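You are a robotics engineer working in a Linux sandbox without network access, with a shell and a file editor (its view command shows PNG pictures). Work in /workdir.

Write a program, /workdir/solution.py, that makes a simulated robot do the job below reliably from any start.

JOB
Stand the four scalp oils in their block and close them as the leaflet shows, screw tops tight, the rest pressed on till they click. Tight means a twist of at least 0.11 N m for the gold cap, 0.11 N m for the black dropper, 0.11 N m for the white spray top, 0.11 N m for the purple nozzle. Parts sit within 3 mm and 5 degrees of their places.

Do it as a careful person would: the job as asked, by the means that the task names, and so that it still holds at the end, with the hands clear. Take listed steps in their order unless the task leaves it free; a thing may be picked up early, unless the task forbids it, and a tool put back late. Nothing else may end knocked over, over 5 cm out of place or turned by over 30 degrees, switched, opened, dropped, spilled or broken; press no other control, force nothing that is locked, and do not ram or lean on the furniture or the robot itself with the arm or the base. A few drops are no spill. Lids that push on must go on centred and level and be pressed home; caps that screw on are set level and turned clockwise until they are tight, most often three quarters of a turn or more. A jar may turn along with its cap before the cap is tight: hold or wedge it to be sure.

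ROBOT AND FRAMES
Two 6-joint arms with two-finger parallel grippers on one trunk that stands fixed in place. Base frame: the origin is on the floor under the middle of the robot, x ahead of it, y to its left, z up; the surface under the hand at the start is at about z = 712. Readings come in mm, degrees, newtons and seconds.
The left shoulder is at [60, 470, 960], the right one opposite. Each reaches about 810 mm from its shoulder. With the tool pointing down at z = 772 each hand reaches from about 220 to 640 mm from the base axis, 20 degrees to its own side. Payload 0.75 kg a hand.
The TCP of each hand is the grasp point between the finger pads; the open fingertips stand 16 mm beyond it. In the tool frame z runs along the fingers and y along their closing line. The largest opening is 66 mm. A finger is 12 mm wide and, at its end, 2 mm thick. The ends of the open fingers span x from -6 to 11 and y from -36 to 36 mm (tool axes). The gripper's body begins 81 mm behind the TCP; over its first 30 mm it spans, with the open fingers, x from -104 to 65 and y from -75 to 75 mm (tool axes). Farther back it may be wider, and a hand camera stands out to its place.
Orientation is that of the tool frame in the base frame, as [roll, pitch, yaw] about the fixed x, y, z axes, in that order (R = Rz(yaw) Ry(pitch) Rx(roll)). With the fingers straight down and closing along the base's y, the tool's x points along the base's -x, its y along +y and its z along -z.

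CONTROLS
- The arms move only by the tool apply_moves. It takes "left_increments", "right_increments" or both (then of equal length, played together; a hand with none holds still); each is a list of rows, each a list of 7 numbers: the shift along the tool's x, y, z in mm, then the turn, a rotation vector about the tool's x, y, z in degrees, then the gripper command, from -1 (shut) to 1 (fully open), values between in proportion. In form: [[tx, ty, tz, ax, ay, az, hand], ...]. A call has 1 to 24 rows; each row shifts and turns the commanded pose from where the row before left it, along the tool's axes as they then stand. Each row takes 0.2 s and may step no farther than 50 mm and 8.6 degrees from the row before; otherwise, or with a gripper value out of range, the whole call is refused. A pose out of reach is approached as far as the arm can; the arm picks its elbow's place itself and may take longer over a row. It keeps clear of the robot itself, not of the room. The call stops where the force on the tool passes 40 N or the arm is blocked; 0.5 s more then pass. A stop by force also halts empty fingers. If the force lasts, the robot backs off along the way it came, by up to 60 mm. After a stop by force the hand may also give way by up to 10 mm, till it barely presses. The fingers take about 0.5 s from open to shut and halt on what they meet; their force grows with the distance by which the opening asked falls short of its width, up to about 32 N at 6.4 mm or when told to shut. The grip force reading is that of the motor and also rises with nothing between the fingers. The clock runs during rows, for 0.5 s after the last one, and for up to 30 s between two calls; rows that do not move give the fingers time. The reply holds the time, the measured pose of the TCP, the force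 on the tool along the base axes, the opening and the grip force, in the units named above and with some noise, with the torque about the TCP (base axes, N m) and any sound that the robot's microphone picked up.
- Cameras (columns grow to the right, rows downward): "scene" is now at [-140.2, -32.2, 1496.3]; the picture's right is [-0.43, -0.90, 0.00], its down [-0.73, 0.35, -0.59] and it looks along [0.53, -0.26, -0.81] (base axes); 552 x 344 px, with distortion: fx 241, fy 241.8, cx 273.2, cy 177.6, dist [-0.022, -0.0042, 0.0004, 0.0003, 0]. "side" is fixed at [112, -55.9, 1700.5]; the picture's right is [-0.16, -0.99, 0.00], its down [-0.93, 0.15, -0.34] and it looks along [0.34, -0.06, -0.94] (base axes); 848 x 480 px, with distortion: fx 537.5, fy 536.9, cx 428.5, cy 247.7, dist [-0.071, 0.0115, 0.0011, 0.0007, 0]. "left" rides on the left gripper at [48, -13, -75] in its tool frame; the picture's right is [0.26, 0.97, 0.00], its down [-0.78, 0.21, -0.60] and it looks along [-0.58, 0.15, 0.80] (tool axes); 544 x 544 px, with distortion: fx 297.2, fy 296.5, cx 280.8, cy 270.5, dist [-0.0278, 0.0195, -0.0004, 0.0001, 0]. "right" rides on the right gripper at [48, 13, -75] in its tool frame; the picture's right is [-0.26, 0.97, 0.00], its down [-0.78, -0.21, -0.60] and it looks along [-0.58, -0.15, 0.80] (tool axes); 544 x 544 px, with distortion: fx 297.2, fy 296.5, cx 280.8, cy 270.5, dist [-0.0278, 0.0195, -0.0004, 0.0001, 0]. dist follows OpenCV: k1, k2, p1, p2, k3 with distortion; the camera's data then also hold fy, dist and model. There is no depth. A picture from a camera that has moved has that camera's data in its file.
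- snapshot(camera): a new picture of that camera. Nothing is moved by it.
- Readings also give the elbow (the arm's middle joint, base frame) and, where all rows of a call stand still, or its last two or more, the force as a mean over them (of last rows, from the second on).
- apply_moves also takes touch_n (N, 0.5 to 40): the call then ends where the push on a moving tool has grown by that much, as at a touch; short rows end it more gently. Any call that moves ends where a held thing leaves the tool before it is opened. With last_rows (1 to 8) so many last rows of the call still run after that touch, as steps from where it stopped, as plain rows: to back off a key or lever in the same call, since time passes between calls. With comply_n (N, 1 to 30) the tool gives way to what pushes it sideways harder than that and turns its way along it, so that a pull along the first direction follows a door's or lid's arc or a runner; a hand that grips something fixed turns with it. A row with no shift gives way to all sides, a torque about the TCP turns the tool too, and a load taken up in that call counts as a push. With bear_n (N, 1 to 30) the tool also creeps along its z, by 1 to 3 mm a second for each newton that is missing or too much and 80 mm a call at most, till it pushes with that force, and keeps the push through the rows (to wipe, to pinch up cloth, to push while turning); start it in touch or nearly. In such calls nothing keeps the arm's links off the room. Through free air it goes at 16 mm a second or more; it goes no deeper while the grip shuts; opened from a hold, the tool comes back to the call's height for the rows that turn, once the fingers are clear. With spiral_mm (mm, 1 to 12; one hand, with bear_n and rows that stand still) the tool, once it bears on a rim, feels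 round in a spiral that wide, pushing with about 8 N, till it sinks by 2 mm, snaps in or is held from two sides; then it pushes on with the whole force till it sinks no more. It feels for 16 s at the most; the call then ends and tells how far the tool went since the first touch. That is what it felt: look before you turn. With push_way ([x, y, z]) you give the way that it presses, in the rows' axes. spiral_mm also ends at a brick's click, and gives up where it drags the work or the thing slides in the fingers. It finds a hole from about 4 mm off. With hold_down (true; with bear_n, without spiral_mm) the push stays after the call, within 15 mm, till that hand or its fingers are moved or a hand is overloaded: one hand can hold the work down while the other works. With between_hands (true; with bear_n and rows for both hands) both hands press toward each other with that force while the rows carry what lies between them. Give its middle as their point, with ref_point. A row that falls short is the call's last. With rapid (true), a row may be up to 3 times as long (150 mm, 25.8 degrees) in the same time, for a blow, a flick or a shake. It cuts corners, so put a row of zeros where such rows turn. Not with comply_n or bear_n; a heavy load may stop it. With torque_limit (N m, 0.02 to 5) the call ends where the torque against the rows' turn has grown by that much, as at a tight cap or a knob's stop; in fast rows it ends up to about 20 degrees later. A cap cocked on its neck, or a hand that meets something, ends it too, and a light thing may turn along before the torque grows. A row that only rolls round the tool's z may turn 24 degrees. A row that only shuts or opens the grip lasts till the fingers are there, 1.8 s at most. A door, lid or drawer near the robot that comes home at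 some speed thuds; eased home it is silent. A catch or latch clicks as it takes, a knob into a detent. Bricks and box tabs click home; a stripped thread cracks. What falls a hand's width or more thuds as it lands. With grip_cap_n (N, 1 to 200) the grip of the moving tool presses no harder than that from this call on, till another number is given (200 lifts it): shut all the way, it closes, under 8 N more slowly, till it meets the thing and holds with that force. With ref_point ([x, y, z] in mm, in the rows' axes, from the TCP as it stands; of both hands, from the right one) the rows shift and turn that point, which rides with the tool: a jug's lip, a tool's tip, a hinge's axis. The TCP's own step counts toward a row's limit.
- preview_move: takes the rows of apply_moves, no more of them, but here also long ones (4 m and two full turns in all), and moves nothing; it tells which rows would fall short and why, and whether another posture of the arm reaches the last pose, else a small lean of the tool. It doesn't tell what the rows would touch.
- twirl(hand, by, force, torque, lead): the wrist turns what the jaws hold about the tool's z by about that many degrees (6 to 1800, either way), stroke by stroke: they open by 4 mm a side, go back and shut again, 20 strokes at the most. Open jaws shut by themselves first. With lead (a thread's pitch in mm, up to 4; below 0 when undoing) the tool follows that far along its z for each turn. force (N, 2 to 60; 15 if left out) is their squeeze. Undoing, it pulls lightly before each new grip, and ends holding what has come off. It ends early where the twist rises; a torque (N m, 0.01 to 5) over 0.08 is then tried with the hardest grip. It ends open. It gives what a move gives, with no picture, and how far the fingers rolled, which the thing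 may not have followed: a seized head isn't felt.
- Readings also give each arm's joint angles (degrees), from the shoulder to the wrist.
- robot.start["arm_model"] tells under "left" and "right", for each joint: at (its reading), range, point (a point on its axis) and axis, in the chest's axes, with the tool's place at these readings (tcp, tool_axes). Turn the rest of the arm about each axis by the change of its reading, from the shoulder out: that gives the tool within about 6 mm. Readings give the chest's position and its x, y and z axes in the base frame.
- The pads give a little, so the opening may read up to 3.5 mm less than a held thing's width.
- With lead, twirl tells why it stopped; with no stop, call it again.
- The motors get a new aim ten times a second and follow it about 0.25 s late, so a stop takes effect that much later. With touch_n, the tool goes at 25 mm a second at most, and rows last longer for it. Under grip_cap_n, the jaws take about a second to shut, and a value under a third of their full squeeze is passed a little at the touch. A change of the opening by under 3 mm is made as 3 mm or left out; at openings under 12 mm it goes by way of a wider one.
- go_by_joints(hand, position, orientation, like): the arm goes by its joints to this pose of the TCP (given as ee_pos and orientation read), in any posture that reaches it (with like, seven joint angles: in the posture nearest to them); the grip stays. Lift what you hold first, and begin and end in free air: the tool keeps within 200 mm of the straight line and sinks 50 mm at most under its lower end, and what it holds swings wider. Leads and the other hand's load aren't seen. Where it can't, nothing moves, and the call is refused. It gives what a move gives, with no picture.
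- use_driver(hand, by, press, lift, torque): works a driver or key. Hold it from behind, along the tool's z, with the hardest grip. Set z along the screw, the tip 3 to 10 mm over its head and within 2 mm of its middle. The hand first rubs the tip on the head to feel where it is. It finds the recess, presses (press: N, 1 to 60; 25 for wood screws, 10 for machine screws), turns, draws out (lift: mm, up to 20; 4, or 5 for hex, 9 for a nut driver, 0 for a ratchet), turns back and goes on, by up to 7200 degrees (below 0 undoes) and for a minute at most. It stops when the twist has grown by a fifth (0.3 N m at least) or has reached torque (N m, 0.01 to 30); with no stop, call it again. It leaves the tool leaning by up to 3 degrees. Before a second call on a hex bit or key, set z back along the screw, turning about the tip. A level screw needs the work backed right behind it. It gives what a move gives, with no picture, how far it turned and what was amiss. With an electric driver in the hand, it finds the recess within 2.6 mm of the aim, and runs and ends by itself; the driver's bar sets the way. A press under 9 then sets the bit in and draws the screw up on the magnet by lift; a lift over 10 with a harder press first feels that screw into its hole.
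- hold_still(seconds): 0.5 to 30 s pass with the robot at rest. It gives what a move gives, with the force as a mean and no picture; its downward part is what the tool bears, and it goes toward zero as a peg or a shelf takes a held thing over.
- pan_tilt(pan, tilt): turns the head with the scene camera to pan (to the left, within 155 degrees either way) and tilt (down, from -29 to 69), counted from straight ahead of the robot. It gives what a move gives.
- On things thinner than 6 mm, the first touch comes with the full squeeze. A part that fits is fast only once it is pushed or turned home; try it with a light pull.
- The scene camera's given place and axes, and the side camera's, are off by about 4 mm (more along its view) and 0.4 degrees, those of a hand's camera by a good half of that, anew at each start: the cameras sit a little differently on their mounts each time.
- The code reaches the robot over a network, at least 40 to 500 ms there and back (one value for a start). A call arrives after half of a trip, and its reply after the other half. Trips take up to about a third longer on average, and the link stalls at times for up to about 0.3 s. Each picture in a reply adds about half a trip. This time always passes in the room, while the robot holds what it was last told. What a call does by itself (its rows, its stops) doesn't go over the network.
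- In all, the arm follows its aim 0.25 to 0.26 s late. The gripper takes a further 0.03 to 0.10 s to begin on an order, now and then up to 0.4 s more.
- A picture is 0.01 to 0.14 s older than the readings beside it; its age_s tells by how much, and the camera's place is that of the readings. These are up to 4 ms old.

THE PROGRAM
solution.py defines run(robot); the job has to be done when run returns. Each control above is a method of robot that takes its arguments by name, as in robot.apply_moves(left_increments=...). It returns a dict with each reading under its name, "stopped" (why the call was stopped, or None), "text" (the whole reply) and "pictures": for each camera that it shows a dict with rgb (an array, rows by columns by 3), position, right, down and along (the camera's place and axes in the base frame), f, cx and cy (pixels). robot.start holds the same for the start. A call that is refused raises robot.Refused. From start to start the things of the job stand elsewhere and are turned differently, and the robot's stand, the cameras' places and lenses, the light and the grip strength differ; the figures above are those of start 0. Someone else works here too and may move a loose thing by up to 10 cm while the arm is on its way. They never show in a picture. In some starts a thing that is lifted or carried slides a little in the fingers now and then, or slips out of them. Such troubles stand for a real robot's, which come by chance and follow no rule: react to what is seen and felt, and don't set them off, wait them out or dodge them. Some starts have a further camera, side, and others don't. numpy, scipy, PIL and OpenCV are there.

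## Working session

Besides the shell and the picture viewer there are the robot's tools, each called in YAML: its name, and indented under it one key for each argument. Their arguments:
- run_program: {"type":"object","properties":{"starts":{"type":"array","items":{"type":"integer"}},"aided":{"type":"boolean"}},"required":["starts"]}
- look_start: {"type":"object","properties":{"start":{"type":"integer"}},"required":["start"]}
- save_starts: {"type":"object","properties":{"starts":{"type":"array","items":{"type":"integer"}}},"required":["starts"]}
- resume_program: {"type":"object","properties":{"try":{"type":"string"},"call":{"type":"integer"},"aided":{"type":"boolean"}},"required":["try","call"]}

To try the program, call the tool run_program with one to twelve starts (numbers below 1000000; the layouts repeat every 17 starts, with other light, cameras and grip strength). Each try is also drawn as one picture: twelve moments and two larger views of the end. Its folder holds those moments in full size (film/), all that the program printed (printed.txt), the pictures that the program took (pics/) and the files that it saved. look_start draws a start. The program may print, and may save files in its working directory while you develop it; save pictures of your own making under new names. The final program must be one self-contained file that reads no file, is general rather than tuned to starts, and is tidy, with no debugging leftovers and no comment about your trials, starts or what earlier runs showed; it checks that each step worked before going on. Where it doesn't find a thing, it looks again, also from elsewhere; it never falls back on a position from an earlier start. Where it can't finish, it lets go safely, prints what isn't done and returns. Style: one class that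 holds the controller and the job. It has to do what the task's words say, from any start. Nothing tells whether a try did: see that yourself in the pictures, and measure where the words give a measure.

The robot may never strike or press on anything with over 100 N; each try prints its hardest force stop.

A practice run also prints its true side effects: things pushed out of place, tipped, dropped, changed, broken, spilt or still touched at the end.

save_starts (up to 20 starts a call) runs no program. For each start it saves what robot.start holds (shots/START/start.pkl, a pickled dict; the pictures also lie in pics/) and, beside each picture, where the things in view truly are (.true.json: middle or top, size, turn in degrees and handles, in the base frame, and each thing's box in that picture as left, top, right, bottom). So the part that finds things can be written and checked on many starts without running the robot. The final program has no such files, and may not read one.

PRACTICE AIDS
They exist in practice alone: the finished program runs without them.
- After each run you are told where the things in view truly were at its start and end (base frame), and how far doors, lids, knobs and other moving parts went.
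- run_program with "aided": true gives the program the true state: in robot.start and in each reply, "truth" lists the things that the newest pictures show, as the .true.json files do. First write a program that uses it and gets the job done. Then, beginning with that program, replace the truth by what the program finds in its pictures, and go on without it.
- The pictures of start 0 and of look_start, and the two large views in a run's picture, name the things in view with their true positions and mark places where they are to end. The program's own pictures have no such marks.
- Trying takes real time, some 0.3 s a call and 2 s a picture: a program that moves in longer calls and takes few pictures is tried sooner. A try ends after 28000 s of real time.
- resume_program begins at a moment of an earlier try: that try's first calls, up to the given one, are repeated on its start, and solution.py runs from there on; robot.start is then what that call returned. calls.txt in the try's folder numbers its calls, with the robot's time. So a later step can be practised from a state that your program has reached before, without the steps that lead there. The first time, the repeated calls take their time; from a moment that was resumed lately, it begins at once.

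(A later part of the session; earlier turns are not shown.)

```bash
cd /workdir; wc -l src/*.py dev/*.py; cat src/a_geometry.py src/b_gripper.py
```

```text
   173 src/a_geometry.py
    71 src/b_gripper.py
   214 src/c_block.py
   186 src/d_parts.py
   256 src/e_finding.py
   219 src/m_robot.py
   306 src/n_plan.py
   221 src/o_act.py
   227 src/p_close.py
    69 dev/ba.py
     5 dev/build.py
    23 dev/cal5.py
    32 dev/dv.py
    38 dev/errfit.py
    28 dev/errfit2.py
    40 dev/fingerfit.py
    75 dev/kin.py
    23 dev/off.py
   106 dev/probe.py
    92 dev/sfm.py
    35 dev/shots.py
  1873 dev/sol.py
    43 dev/viz.py
   108 dev/watch.py
  4463 total
"""Stands four scalp oils in their block and closes them as the leaflet shows.

Lengths are in mm and angles in radians; a pose is a 4 x 4 matrix in the base frame.
"""
import itertools
from types import SimpleNamespace as Record

import cv2
import numpy as np
from scipy import ndimage
from scipy.spatial.transform import Rotation

DEG = np.pi / 180
UP = np.array([0.0, 0.0, 1.0])
TABLE = 712.0


# ---------------------------------------------------------------- geometry

def unit(v):
    return v / np.maximum(np.linalg.norm(v, axis=-1, keepdims=True), 1e-9)


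def norm(v):
    return np.linalg.norm(v, axis=-1)


def vector(*parts):
    return np.stack(np.broadcast_arrays(*parts), -1).astype(float)


def shift(x, y=None, z=None):
    """Translations, from vectors or from their three parts."""
    p = np.asarray(x, float) if y is None else vector(x, y, z)
    pose = np.tile(np.eye(4), p.shape[:-1] + (1, 1))
    pose[..., :3, 3] = p
    return pose


def turn(axis, angle):
    """Rotations about the axis 'x', 'y' or 'z'."""
    i, j = {'x': (1, 2), 'y': (2, 0), 'z': (0, 1)}[axis]
    pose = np.tile(np.eye(4), np.shape(angle) + (1, 1))
    pose[..., i, i] = pose[..., j, j] = np.cos(angle)
    pose[..., j, i] = np.sin(angle)
    pose[..., i, j] = -np.sin(angle)
    return pose


def pose_of(step):
    """The pose for a shift followed by a rotation vector, six numbers in all."""
    pose = shift(step[:3])
    pose[:3, :3] = cv2.Rodrigues(np.array(step[3:], float))[0]
    return pose


def step_of(pose):
    return np.r_[pose[:3, 3], Rotation.from_matrix(pose[:3, :3]).as_rotvec()]


def inverse(pose):
    return np.linalg.inv(pose)


def apply(pose, points):
    return points @ np.swapaxes(pose[..., :3, :3], -1, -2) + pose[..., None, :3, 3]


def angle_between(a, b):
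    return np.arccos(np.clip((unit(a) * unit(b)).sum(-1), -1, 1))


def wrap(angle, period=2 * np.pi):
    return (angle + period / 2) % period - period / 2


def grid(*axes):
    """All combinations of the given values, one flat array for each axis."""
    return [a.ravel() for a in np.meshgrid(*axes, indexing='ij')]


def between(start, end, count):
    """Poses on the straight way from start (left out) to end."""
    spin = step_of(inverse(start) @ end) * [0, 0, 0, 1, 1, 1]
    return np.array([shift((end - start)[:3, 3] * k) @ start @ pose_of(spin * k)
                     for k in np.arange(1, count + 1) / count])


def tool_pose(point, heading, lean=0.0, roll=0.0):
    """Fingers down, their tips swung out along the heading by lean, the hand camera at the back."""
    return shift(point) @ turn('z', heading) @ turn('y', np.pi - lean) @ turn('z', roll)


# ---------------------------------------------------------------- the arms

HANDS = ('left', 'right')
SIDE = {'left': 1, 'right': -1}
SHOULDER = {hand: np.array([60, 470 * SIDE[hand], 960.0]) for hand in HANDS}
JOINT_SIGN = {'left': np.array([-1, 1, 1, -1, 1, -1]), 'right': np.ones(6)}
UPPER_ARM, ELBOW_OFFSET, FOREARM, HAND_LENGTH = 305.85, 11.227 * DEG, 300.0, 199.75
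JOINT_LOW = np.array([-150, -100, 24, -165, 12, -172]) * DEG
JOINT_HIGH = np.array([150, 66, 168, 165, 123, 172]) * DEG
JOINT_GIVE = np.array([0.15, 0.154, 0.144, 0.7, 0.3, 0.7]) * DEG  # per N m
JOINT_FRICTION = np.array([0.15, 0.19, 0.17, 0.11, 0.21, 0.14]) * DEG
GEAR_LOSS = np.array([0.3, 0.58, 0.55, 0.0, 0.2, 0.0])  # friction that grows with the load
CAMERA_MOUNT = {hand: shift(47.7, -12.6 * SIDE[hand], -75.3) @ turn('z', (90 - 14.83 * SIDE[hand]) * DEG)
                @ turn('x', -36.65 * DEG) for hand in HANDS}

# How far an arm may differ from its readings: joint zeros, the arm's foot, the camera's seat.
ERROR_SPREAD = np.r_[[4 * DEG] * 6, [6] * 3, [1 * DEG] * 3, [4] * 3, [0.25 * DEG] * 3]


def joint_frames(q):
    """The frames of the six joints and of the tool, seen from the shoulder."""
    links = (turn('z', q[..., 0]),
             turn('y', q[..., 1] + ELBOW_OFFSET),
             shift(0, 0, UPPER_ARM) @ turn('y', q[..., 2] - ELBOW_OFFSET - np.pi / 2),
             turn('x', q[..., 3]),
             shift(FOREARM, 0, 0) @ turn('y', q[..., 4]),
             turn('x', q[..., 5]),
             shift(HAND_LENGTH, 0, 0) @ turn('y', np.pi / 2))
    return list(itertools.accumulate(links, np.matmul))


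def arm_foot(hand, error):
    return shift(SHOULDER[hand]) @ pose_of(error[6:12])


def tool_at(hand, q, error=np.zeros(18)):
    return arm_foot(hand, error) @ joint_frames(q + error[:6])[-1]


def joints_for(hand, pose, error=np.zeros(18)):
    """The joint readings that put the tool at the pose; the elbow is straight where it is too far."""
    pose = inverse(arm_foot(hand, error)) @ pose
    x, y, z = np.moveaxis(pose[..., :3, 3] - pose[..., :3, 2] * HAND_LENGTH, -1, 0)
    waist = np.arctan2(y, x)
    cosine = (x * x + y * y + z * z - UPPER_ARM ** 2 - FOREARM ** 2) / (2 * UPPER_ARM * FOREARM)
    bend = np.arccos(np.clip(cosine, -1, 1))
    pitch = np.arctan2(np.hypot(x, y), z) - np.arctan2(FOREARM * np.sin(bend), UPPER_ARM + FOREARM * np.cos(bend))
    m = turn('y', np.pi / 2 - pitch - bend) @ turn('z', -waist) @ pose @ turn('y', -np.pi / 2)
    return vector(waist, pitch - ELBOW_OFFSET, bend + ELBOW_OFFSET, np.arctan2(m[..., 1, 0], -m[..., 2, 0]),
                  np.arccos(np.clip(m[..., 0, 0], -1, 1)), np.arctan2(m[..., 0, 1], m[..., 0, 2])) - error[:6]


def joint_room(q):
    """How far the joints are from the nearest limit; below zero they are beyond it."""
    return np.minimum(q - JOINT_LOW, JOINT_HIGH - q).min(-1)


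def jacobian(q):
    """The tool's shift and turn for each joint's turn, a column for each joint."""
    frames = joint_frames(q)
    axes = np.array([frame[:3, k] for frame, k in zip(frames, (2, 1, 1, 0, 1, 0))])
    arms = np.array([(frames[-1] - frame)[:3, 3] for frame in frames[:6]])
    return np.c_[np.cross(axes, arms), axes].T


def gravity_torques(q):
    frames = joint_frames(q)
    weights = ((1, 7.8, (0, 0, 214)), (2, 3.1, (105, 0, 0)), (3, 4.0, (251, 0, 0)),
               (4, 1.1, (47, 0, 0)), (5, 5.9, (100, 0, 10)))
    torques = np.zeros(6)
    for link, weight, centre in weights:
        centre = apply(frames[link], np.array([centre]))[0]
        for j, k in enumerate((2, 1, 1, 0, 1, 0)[:link + 1]):
            torques[j] += np.cross(centre - frames[j][:3, 3], -UP) @ frames[j][:3, k] * weight / 1000
    return torques


def heading_to(hand, point):
    away = np.asarray(point) - SHOULDER[hand]
    return np.arctan2(away[..., 1], away[..., 0])


# ---------------------------------------------------------------- the gripper and what it may hit

OPEN = 66.0


def box_points(xs, ys, zs, pitch=22):
    """Points on the faces of a box."""
    axes = [np.linspace(low, high, int(np.ceil((high - low) / pitch)) + 1) for low, high in (xs, ys, zs)]
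    points = vector(*grid(*axes))
    return points[((points == points.min(0)) | (points == points.max(0))).any(1)]


GRIPPER_BODY = np.concatenate([box_points((-25, 25), (-76, 76), (-97, -73), 26),
                               box_points((38, 65), (-26, 26), (-92, -69), 27),
                               box_points((-112, -60), (-23, 23), (-140, -93), 27),
                               box_points((-27, 27), (-27, 27), (-230, -130), 54)])


def gripper_points(gap):
    """Points on the outside of the gripper, in the tool frame."""
    z = np.array([16, 8, 0, -8, -18, -30, -42, -55, -70])
    levels = (-70, -55, -14, 0, 16)
    back, front, thick = (np.interp(z, levels, v) for v in
                          ((-28, -28, -11, -6, -1.4), (31, 31, 16, 12, 8.4), (30, 27, 14, 8, 1.5)))
    fingers = [vector(x, side * (gap / 2 + y), z) for side in (-1, 1)
               for x, y in ((back, 0), (front, 0), (back / 2 + 1, thick), (front / 2 + 1, thick))]
    return np.concatenate(fingers + [GRIPPER_BODY])


def box(pose, size, radius=0.0):
    """An obstacle around the pose's origin; radius rounds its edges along z."""
    return Record(into=inverse(pose), centre=pose[:3, 3], half=np.asarray(size, float) / 2, radius=radius, field=None)


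def cloud(points, cell=8.0):
    """An obstacle made of measured points, as a table of distances; stray points are left out."""
    corner, shape = np.array([100.0, -900.0, TABLE]), (120, 200, 45)
    counts, _ = np.histogramdd((points - corner) / cell, shape, [(0, n) for n in shape])
    filled = (counts > 0) & (ndimage.uniform_filter(counts, 3) * 27 > 7.5)
    filled[-1, 0, 0] = True
    return Record(corner=corner, cell=cell, field=np.float32(ndimage.distance_transform_edt(~filled) * cell - cell))


def clearance(points, obstacles, limit=50.0):
    """The least distance of each set of points from the obstacles, up to the limit."""
    flat = points.reshape(-1, 3)
    least, (x, y, z) = np.full(len(flat), limit), flat.T.copy()
    for thing in obstacles:
        if thing.field is not None:
            cells = np.clip(((flat - thing.corner) / thing.cell).astype(int), 0, np.subtract(thing.field.shape, 1))
            least = np.minimum(least, thing.field[tuple(cells.T)])
            continue
        reach = np.abs(thing.into[:3, :3].T) @ thing.half + limit
        near = np.flatnonzero(z < thing.centre[2] + reach[2])
        near = near[(np.abs(x[near] - thing.centre[0]) < reach[0]) & (np.abs(y[near] - thing.centre[1]) < reach[1])]
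        if len(near):
            beyond = np.abs(apply(thing.into, flat[near])) - thing.half + [thing.radius, thing.radius, 0]
            aside = norm(np.maximum(beyond[:, :2], 0)) + np.minimum(beyond[:, :2].max(1), 0) - thing.radius
            beyond = vector(aside, beyond[:, 2])
            least[near] = np.minimum(least[near], norm(np.maximum(beyond, 0)) + np.minimum(beyond.max(1), 0))
    return least.reshape(points.shape[:-1]).min(-1)


def view_poses(hand, target, distances, leans, rolls=range(-180, 180, 30), headings=(0,), above=16):
    """Tool poses from which the hand camera sees the target, that many degrees above its axis."""
    distance, lean, roll, heading = grid(distances, leans, rolls, headings)
    poses = tool_pose(target, heading_to(hand, target) + heading * DEG, lean * DEG, roll * DEG)
    sight = CAMERA_MOUNT[hand] @ turn('x', above * DEG) @ shift(0, 0, distance)
    return poses @ shift(-sight[:, :3, 3])
```

```bash
cd /workdir; cat src/c_block.py src/d_parts.py
```

```text
# ---------------------------------------------------------------- pictures

def project(picture, points, camera=None):
    local = apply(inverse(picture.camera if camera is None else camera), points)
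    return local[..., :2] / np.maximum(local[..., 2:], 1.0) * picture.focus + picture.centre


def rays(picture, pixels):
    flat = (np.asarray(pixels) - picture.centre) / picture.focus
    return unit(vector(flat[..., 0], flat[..., 1], 1) @ picture.camera[:3, :3].T)


def on_level(picture, pixels, z):
    """Where the pixels' rays meet the level z."""
    eye, ray = picture.camera[:3, 3], rays(picture, pixels)
    return eye + ray * (z - eye[2]) / np.minimum(ray[..., 2:], -1e-3)


def sample(image, pixels):
    """The image's values at a row or a table of pixel places; zero outside."""
    places = np.asarray(pixels, np.float32).reshape(len(pixels), -1, 2)
    values = cv2.remap(image, places[..., 0], places[..., 1], cv2.INTER_LINEAR)
    return values.reshape(np.shape(pixels)[:-1] + image.shape[2:])


def fill_hull(mask, pixels, value):
    hull = cv2.convexHull(np.clip(pixels, -5000, 5000).astype(np.float32))
    cv2.fillConvexPoly(mask, np.round(hull * 16).astype(np.int32), value, shift=4)


def edge_normals(picture, camera, points, tangents, outward):
    """The pixels of edge points and the unit normals there, turned to the outward side."""
    pixels = project(picture, points, camera)
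    along = unit(project(picture, points + tangents * 0.2, camera) - pixels)
    normals = vector(-along[:, 1], along[:, 0])
    sides = ((project(picture, points + outward * 0.2, camera) - pixels) * normals).sum(1)
    return pixels, normals * np.sign(sides)[:, None]


def cross_lines(image, pixels, normals, reach):
    """The image along each normal, in half pixels, and the offsets of those samples."""
    offsets = np.arange(-reach, reach + 0.1, 0.5)
    lines = pixels[:, None] + normals[:, None] * offsets[:, None]
    aside = vector(-normals[:, 1], normals[:, 0])[:, None]
    return sum(sample(image, lines + aside * k) for k in (-1.5, 0, 1.5)) / 3, offsets


def strongest(score, offsets):
    """Each line's peak, the nearer one preferred: its offset to a fraction of a pixel and its height."""
    k = np.clip((score * np.exp(-0.5 * (offsets / offsets[-1]) ** 2)).argmax(1), 1, len(offsets) - 2)
    before, peak, after = (score[np.arange(len(k)), k + d] for d in (-1, 0, 1))
    return offsets[k] + 0.5 * np.clip(0.5 * (before - after) / np.minimum(before - 2 * peak + after, -1e-6), -1, 1), peak


def find_edges(picture, camera, model, reach, seen=None):
    """Matches a model's edge points to the picture. Edges marked dark are darker on their outward side."""
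    pixels, normals = edge_normals(picture, camera, model.points, model.tangents, model.outward)
    values, offsets = cross_lines(picture.lab, pixels, normals, reach + 1)
    slope = values[:, 2:] - values[:, :-2]
    offset, height = strongest(np.where(model.dark[:, None], -slope[..., 0], norm(slope * [1, 2, 2])), offsets[1:-1])
    good = (height > 1) & (sample(picture.clear if seen is None else seen, pixels) > 0.99)
    return Record(points=model.points[good], pixels=(pixels + normals * offset[:, None])[good], normals=normals[good])


def misses(picture, camera, edges):
    """How far the matched edge points lie from their edges, in pixels."""
    return ((project(picture, edges.points, camera) - edges.pixels) * edges.normals).sum(1)


def solve(residuals, start, scales, spread=None, softness=0.5, rounds=6, trust=1.0, slack=0.0):
    """Gauss-Newton steps that discount outliers; spread ties the unknowns to zero, with slack less so from afar."""
    x, scales = np.array(start, float), np.asarray(scales, float)
    for _ in range(rounds):
        r, pull = residuals(x), 1 / np.hypot(1e3 * scales if spread is None else spread, slack * x)
        slopes = np.array([(residuals(x + d) - r) * 1e3 for d in np.diag(scales * 1e-3)]).T
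        weights = np.sqrt(trust / (softness ** 2 + r ** 2))
        x += scales * np.linalg.lstsq(np.r_[slopes * weights[:, None], np.diag(pull * scales)],
                                      -np.r_[r * weights, pull * x], rcond=None)[0]
    return x


def edge_model(lines):
    """Edge points from lines given as (start, end, outward direction, dark, number of points)."""
    rows = [(np.add(a, np.subtract(b, a) * (k + 0.5) / count), unit(np.subtract(b, a)), outward, dark)
            for a, b, outward, dark, count in lines for k in range(count)]
    points, tangents, outward, dark = map(np.array, zip(*rows))
    return Record(points=points, tangents=tangents, outward=outward, dark=dark)


def finger_edges(gap):
    """The fingertips' outline as the hand's own camera sees it, in the tool frame."""
    lines = []
    for s in (-1, 1):
        y = s * gap / 2
        lines += [((-1.8, y, 14), (-5.6, y, -4), (1, 0, 0), True, 10),
                  ((8.85, y + s * 2.0, 14), (14.4, y + s * 14.05, -14), (-1, 0, 0), True, 12),
                  ((-0.5, y, 16), (7.5, y, 16), (0, s, -0.2), True, 8)]
    return edge_model(lines)


def finger_corners(gap, side):
    """The corners of one finger, in the tool frame."""
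    levels = ((16, -1.4, 8.4, 1.5), (0, -6, 12, 8), (-14, -11, 16, 14), (-55, -28, 31, 27))
    return np.array([(x, side * (gap / 2 + y), z) for z, back, front, thick in levels
                     for x in (back, front) for y in (0, thick)])


# ---------------------------------------------------------------- the block

BLOCK_SIZE = np.array([72.0, 264.0, 34.0])
POCKETS = {'brown': (96, 28.5), 'blue': (34, 35.5), 'green': (-30, 39.5), 'pink': (-96, 43.5)}


def block_edges():
    """The rim of the block's top and its pockets, from the middle of the top."""
    rectangles = [(0, BLOCK_SIZE[:2] / 2, False)] + [(y, (width / 2, width / 2), True) for y, width in POCKETS.values()]
    lines = []
    for y, half, pocket in rectangles:
        for out in np.array([(1, 0, 0), (0, 1, 0), (-1, 0, 0), (0, -1, 0)]):
            middle = [0, y, -1.3 if pocket else 0] + out * [*half, 0]
            along = np.cross(UP, out) * [half[0] - 2, half[1] - 2, 0]
            lines.append((middle - along, middle + along, -out if pocket else out, pocket,
                          8 if pocket else int(norm(along) / 3)))
    return edge_model(lines)


BLOCK_EDGES = block_edges()


def match_block(picture, near, reach, yaws, scale=2.0):
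    """Searches a view from above for the block's pockets; gives the score and the block's pose."""
    half = int(reach / scale) + 75
    y, x = np.mgrid[-half:half + 1, -half:half + 1] * scale
    level = TABLE + BLOCK_SIZE[2]
    pixels = project(picture, vector(near[0] + x, near[1] + y, level))
    light = cv2.GaussianBlur(np.log(sample(picture.lab[..., 0], pixels) + 5), (0, 0), 1.0)
    slope = vector(cv2.Sobel(light, -1, 1, 0), cv2.Sobel(light, -1, 0, 1))
    slope *= cv2.erode(sample(picture.clear, pixels), np.ones((7, 7)))[..., None] / (norm(slope)[..., None] + 0.25)
    slope = cv2.GaussianBlur(slope.astype(np.float32), (0, 0), 1.0)
    points, outward = BLOCK_EDGES.points[BLOCK_EDGES.dark], BLOCK_EDGES.outward[BLOCK_EDGES.dark]
    best = (-1.0, None)
    for yaw, size in itertools.product(yaws, (0.93, 0.965, 1.0, 1.035, 1.07)):
        spots = np.round(apply(turn('z', yaw), points)[:, :2] * size / scale).astype(int) + 75
        span = 2 * (half - 75) + 1
        score = -sum(slope[v:v + span, u:u + span] @ n for (u, v), n in
                     zip(spots, apply(turn('z', yaw), outward)[:, :2].astype(np.float32))) / len(spots)
        v, u = np.unravel_index(score.argmax(), score.shape)
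        if score[v, u] > best[0]:
            spot = np.add(near[:2], (np.array([u, v]) - half + 75) * scale)
            best = (score[v, u], shift(*spot, level) @ turn('z', yaw) @ np.diag([size, size, 1, 1]))
    return best


def fit_block(picture, guess):
    """The block's edges in the picture, from a rough pose; None where they don't fit."""
    points = BLOCK_EDGES.points
    wanted = project(picture, apply(guess, points))
    start = inverse(shift(guess[:3, 3]) @ turn('z', np.arctan2(guess[1, 0], guess[0, 0]))) @ picture.camera
    scales = [1, 1, 1, DEG, DEG, DEG]
    x = solve(lambda x: (project(picture, points, pose_of(x) @ start) - wanted).ravel(), np.zeros(6), scales)
    for reach in (7, 5, 4, 3, 2):
        edges = find_edges(picture, pose_of(x) @ start, BLOCK_EDGES, reach)
        if len(edges.points) < 90:
            return None
        x = solve(lambda x: misses(picture, pose_of(x) @ start, edges), x, scales,
                  [50, 50, 50, 6 * DEG, 6 * DEG, 6 * DEG], reach / 4, 3)
    edges.error = np.median(np.abs(misses(picture, pose_of(x) @ start, edges)))
    edges.camera = pose_of(x) @ start
    return edges if edges.error < 0.45 else None


def read_pose(reply, hand):
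    pose = shift(reply[hand + '_ee_pos'])
    pose[:3, :3] = Rotation.from_euler('xyz', reply[hand + '_orientation'], degrees=True).as_matrix()
    return pose


def read_joints(reply, hand):
    """The joint readings, sharpened by the finer reading of the tool's pose."""
    q = np.array(reply[hand + '_joint angles'])[[0, 1, 3, 4, 5, 6]] * JOINT_SIGN[hand] * DEG
    seen, model = read_pose(reply, hand), tool_at(hand, q)
    off = np.r_[(seen - model)[:3, 3], step_of(seen @ inverse(model))[3:]]
    weights = np.array([10, 10, 10, 2000, 2000, 2000])
    return q + np.linalg.lstsq(np.r_[jacobian(q) * weights[:, None], np.eye(6) * 1000],
                               np.r_[off * weights, np.zeros(6)], rcond=None)[0]


def true_camera(picture, error):
    """Where the camera really was, given the arm's errors."""
    hand, q = picture.hand, picture.joints
    tool = tool_at(hand, q, error) @ picture.rest
    return tool @ pose_of(error[12:]) @ CAMERA_MOUNT[hand]


def make_picture(raw, reply, hand, error):
    """A hand camera's picture without distortion, with its pose and the part that the fingers leave clear."""
    matrix = np.array([[raw['f'], 0, raw['cx']], [0, raw['fy'], raw['cy']], [0, 0, 1]])
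    maps = cv2.initUndistortRectifyMap(matrix, np.array(raw['dist']), None, matrix, raw['rgb'].shape[1::-1], cv2.CV_32F)
    rgb = cv2.remap(raw['rgb'], *maps, cv2.INTER_CUBIC, borderMode=cv2.BORDER_REPLICATE)
    told = shift(raw['position'])
    told[:3, :3] = Rotation.from_matrix(np.stack([raw['right'], raw['down'], raw['along']], 1)).as_matrix()
    q = read_joints(reply, hand)
    picture = Record(hand=hand, joints=q, rest=inverse(tool_at(hand, q)) @ told @ inverse(CAMERA_MOUNT[hand]),
                     gap=reply[hand + '_finger_gap'], focus=np.diag(matrix)[:2], centre=matrix[:2, 2], rgb=rgb,
                     lab=cv2.GaussianBlur(cv2.cvtColor(rgb / np.float32(255), cv2.COLOR_RGB2Lab), (0, 0), 0.7))
    picture.camera, picture.tool = true_camera(picture, error), tool_at(hand, q, error) @ picture.rest
    clear = np.zeros(rgb.shape[:2], np.uint8)
    clear[3:-3, 3:-3] = 1
    for side in (-1, 1):
        fill_hull(clear, project(picture, finger_corners(picture.gap, side), pose_of(error[12:]) @ CAMERA_MOUNT[hand]), 0)
    picture.clear = cv2.erode(clear, np.ones((7, 7))).astype(np.float32)
    return picture


# ---------------------------------------------------------------- the parts

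PAD_X, PAD_HALF, TIP = 3.5, 4.9, 16.0
PADS = shift(PAD_X, 0, 10)
TIGHT = 0.11  # N m


def piece(*rings, corner=None, longer=0.0, along=0.0, dark=False):
    """A convex solid from rings of (height, half width): round, or square with that corner radius.

    A square one may be longer along x, by that much at each end, and shifted along x.
    A dark one stands out against the rest of its part."""
    angles = np.arange(48) * 7.5 * DEG + 1e-3
    circle = vector(np.cos(angles), np.sin(angles), 0)
    points = np.concatenate([(circle * half if corner is None else np.sign(circle) * (half - corner) + circle * corner)
                             + np.sign(circle) * [longer, 0, 0] + [along, 0, z] for z, half in rings])
    return Record(points=points, middle=(points.min(0) + points.max(0)) / 2, size=np.ptp(points, axis=0),
                  radius=np.ptp(points[:, 1]) / 2 if corner is None else corner, dark=dark)


def hold(width, above, pasts, square=False, headings=(0,), cost=0.0, ends=False):
    """A way to grip a part, by its sides or its ends: the fingertips stay `above` its base and reach `past` its axis."""
    return Record(width=width, above=above, pasts=pasts, square=square, headings=headings, cost=cost, ends=ends)


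def by_ends(length, past):
    return hold(length, length / 2, (past,), cost=2.0, ends=True)


def seat(on, rest, home, gates, forces=(), aside=0.0):
    """Where a part belongs: its height over what takes it when set on and when home.

    Gates are the heights above its rest at which it may catch on an edge; forces are those to try for a click."""
    return Record(on=on, rest=rest, home=home, gates=gates, forces=forces, aside=aside, rise=gates[0] + 18)


def make_part(name, colours, pieces, holds=(), lying=None, place=None, **traits):
    """A part with its origin on its axis; lying gives the origin's height and the axis' tilt on the table."""
    points = np.concatenate([p.points for p in pieces])
    shown = [p for p in pieces if p.size[1] > 6.5]
    skin = np.concatenate([p.middle + (p.points[3::6] - p.middle) * np.maximum(1 - 3 / p.size, 0) for p in shown
                           if not p.dark])
    usual = dict(rests=('standing', 'lying'), period=1, squeeze=8.0, racks=False, plain=False, contrast=0.85,
                 marks=None, weight=0.0, tries=8)
    return Record(name=name, colours=colours, pieces=pieces, shown=shown, holds=holds, lying=lying, seat=place,
                  points=points[::6], skin=skin, core=shown[0].middle[None], low=points[:, 2].min(),
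                  high=points[:, 2].max(), stride=max(np.ptp(points, axis=0).max() / 12, 3), pose=None, state=None,
                  done=False, **{**usual, **traits})


def label_edges(half, across, low, high):
    """The rims of the labels on a bottle's four faces; their outward side is the label's."""
    lines = []
    for face in np.array([(1, 0, 0), (0, 1, 0), (-1, 0, 0), (0, -1, 0)]):
        middle, side = face * half, np.cross(UP, face)
        for s, z in ((-1, high), (1, low)):
            lines += [(middle + side * (1 - across) + UP * z, middle + side * (across - 1) + UP * z, UP * s, False, 12),
                      (middle + side * s * across + UP * (low + 1), middle + side * s * across + UP * (high - 1), -side * s,
                       False, 12)]
    edges = edge_model(lines)
    edges.faces = np.trunc(edges.points * [1, 1, 0] / (half - 0.1))
    return edges


def make_bottle(colour, width, height, neck, label):
    shoulder, half, edge = height - 14, width / 2, 3.4
    rounding = [(edge * (1 - np.cos(a)), half - 0.4 - edge * (1 - np.sin(a))) for a in np.array([0, 30, 60, 90]) * DEG]
    body = piece(*rounding, *[(shoulder - 0.2 - z, r) for z, r in rounding], corner=edge)
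    top = piece((shoulder, neck / 2 - 0.15), (height - 0.5, neck / 2 - 0.15), (height, neck / 2 - 0.65))
    holds = [hold(width, shoulder - 24, (9,), square=True),
             hold(neck, shoulder + 2.5, (6,), square=True, headings=range(0, 90, 15), cost=2.5)]
    return make_part(colour + ' bottle', {colour: 1}, [top, body], holds, (half, 90),
                     seat(None, -26, -26, (26,), aside=POCKETS[colour][0]), period=90, contrast=0.65,
                     marks=label_edges(half + 0.12, half - 3.9, *label), weight=1.35e-5 * width ** 2 * shoulder)


def make_parts():
    """The parts in the leaflet's order."""
    return {
        'brown': make_bottle('brown', 27, 80, 18, (32.4, 55.3)),
        'blue': make_bottle('blue', 34, 80, 18, (32.4, 55.3)),
        'green': make_bottle('green', 38, 96, 20, (34.4, 69.4)),
        'pink': make_bottle('pink', 42, 100, 22, (34.8, 72.7)),
        'plug': make_part('roller ball plug', {'white': 1, 'cover': 1},
                          [piece((0, 8.15), (8.6, 8.15), (10, 6.2)), piece((-8, 6), (0, 6)),
                           piece((10.4, 4.5), (12.2, 3.8), (13.6, 2.3), (14.1, 0.8), dark=True)],
                          [hold(16, 2, (5,))], (8, 90),
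                          seat('brown', 81.4, 80, (6.6,), (20, 27, 32, 37, 42)), racks=True, contrast=0.7, tries=5),
        'gold': make_part('gold cap', {'gold': 1, 'brown': 0.5}, [piece((0, 12.8), (30.2, 12.8), (31.8, 11.4))],
                          [hold(25, 9, (9, 5)), hold(25, 20, (5,), cost=2.0), by_ends(32, 3)], (12.4, 90),
                          seat('brown', 71, 67, (18, 9)), plain=True),
        'dropper': make_part('black dropper', {'black': 1},
                             [piece((0, 13.05), (14.4, 13.05), (16.1, 11.8)), piece((-54, 2), (0, 3)),
                              piece((16, 6.3), (36, 6.9), (43, 3))],
                             [hold(26, 2.5, (7, 4.5)), hold(13.4, 22, (6,), cost=2.5)], (13, 88.5),
                             seat('blue', 71, 67, (63, 9)), rests=('lying',), racks=True, contrast=0.6),
        'spray': make_part('white spray top', {'white': 1, 'cover': 1},
                           [piece((0, 14.15), (14.5, 14.15), (16.1, 12.7)), piece((-68, 1.5), (0, 1.5)),
                            piece((16, 9), (21, 9)), piece((21, 6.8), (34.7, 6.8), (36, 5.6))],
                           [hold(27.5, 2.5, (7, 4.5)), hold(13.6, 22, (6,), cost=2.5)], (14, 88.5),
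                           seat('green', 87.5, 83.5, (76.5, 8.5)), rests=('lying',), racks=True, contrast=0.7),
        'cover': make_part('clear spray cover', {'cover': 1}, [piece((0, 11.8), (23.5, 11.8), (25, 11))],
                           [hold(24, 6, (8, 5)), hold(24, 14, (5,), cost=2.0), by_ends(25, 3)], (12, 90),
                           seat('spray', 17.3, 16, (18.7,), (10, 14, 18, 23)), squeeze=4.0, contrast=0.7),
        'nozzle': make_part('purple nozzle', {'nozzle': 1},
                            [piece((0, 15), (14.5, 15), (15.7, 14.2)), piece((15.7, 9.3), (32.3, 6.6)),
                             piece((32.3, 3.4), (45, 3.4), (48, 1.4))],
                            [hold(30, 2.5, (7, 4.5))], (19.4, 110), seat('pink', 91, 87, (9,))),
        'tip': make_part('red tip cap', {'tip': 1}, [piece((0, 6.65), (19.2, 6.65), (20.8, 5.2))],
                         [hold(13.6, 6, (4.5, 3)), by_ends(21, 1)], (6.8, 90),
                         seat('nozzle', 33.3, 32, (14.7,), (8, 12, 16, 21, 27)), plain=True),
    }


STAND_HOLES = shift([-55, 0, 55], 0, 80)


def make_stand():
    posts = [piece((6, 22), (74, 22), corner=0.3, longer=-18, along=x) for x in (-81, 81)]
    plates = [piece((74, 22), (80, 22), corner=0.3, longer=63), piece((0, 40), (6, 40), corner=0.3, longer=45)]
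    return make_part('dropper stand', {'wood': 1, 'brown': 0.5}, plates + posts, rests=('standing',), period=180,
                     contrast=0.7)


def solids(part, pose):
    return [box(pose @ shift(p.middle), p.size, p.radius) for p in part.pieces]


def standing_pose(part, x, y, yaw=0.0, level=TABLE):
    return shift(x, y, level - part.low) @ turn('z', yaw)


def lying_pose(part, x, y, yaw):
    """The part on its side with its middle over (x, y) and its top toward yaw."""
    height, tilt = part.lying
    return (shift(x, y, TABLE + height) @ turn('z', yaw) @ shift(-(part.low + part.high) / 2, 0, 0)
            @ turn('y', tilt * DEG))


def middle_of(part, pose=None):
    return ((part.pose if pose is None else pose) @ [0, 0, (max(part.low, -8) + part.high) / 2, 1])[..., :3]


def grasps_of(part):
    """The kinds of grasp; each holds the tool's poses in the part's frame that the part's symmetry makes alike."""
    grasps = []
    for way in part.holds:
        copies = np.arange(0, 360, 90 if way.square else 15)
        leans = np.array([-90, 90] if way.ends else range(-135, 136, 5)) * DEG
        for lean, past, heading in itertools.product(leans, way.pasts, way.headings):
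            height = way.above + (0 if way.ends else past * max(np.cos(lean), 0) + PAD_HALF * abs(np.sin(lean)))
            poses = (tool_pose([0, 0, height], (heading + copies) * DEG, lean, way.ends * np.pi / 2)
                     @ shift(-PAD_X, 0, past - TIP))
            eye = poses[0] @ CAMERA_MOUNT['left'][:, 3]
            head_on = ramp(35 * DEG - angle_between(eye[:3], UP), 9 * DEG if -20 < part.low < 0 else 25 * DEG)
            grasps.append(Record(poses=poses, hold=way, lean=lean, cost=way.cost + (max(way.pasts) - past) / 3 + head_on,
                                 past=past))
    return grasps


def ramp(value, scale):
    return (np.maximum(value, 0) / scale) ** 2


def strain(q):
    """What a posture costs: near its limits, stretched out or with a straight wrist the arm is less exact."""
    room = joint_room(q)
    cost = ramp(10 * DEG - room, 7 * DEG) + ramp(60 * DEG - q[..., 2], 16 * DEG) + ramp(35 * DEG - q[..., 4], 16 * DEG)
    return np.where(room > 0, cost, np.inf)


def crowding(poses, gap, obstacles):
    """What it costs to have the gripper this near to things; only the fingertips may come very near."""
    points = gripper_points(gap)
    tips = clearance(apply(poses, points[points[:, 2] > -10]), obstacles, 3.0)
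    body = clearance(apply(poses, points[points[:, 2] <= -10]), obstacles, 16.0)
    return np.where((tips > 0.8) & (body > 4), ramp(3 - tips, 2.5) + ramp(16 - body, 8), np.inf)


def in_fingers(pose, grasp):
    """A part's pose in the tool frame once the closing pads have centred it and squared it up."""
    wanted = inverse(grasp)
    slip = step_of(pose @ grasp) * [1, 0, 1, 0, 1, 0]
    return pose_of(slip) @ wanted
```

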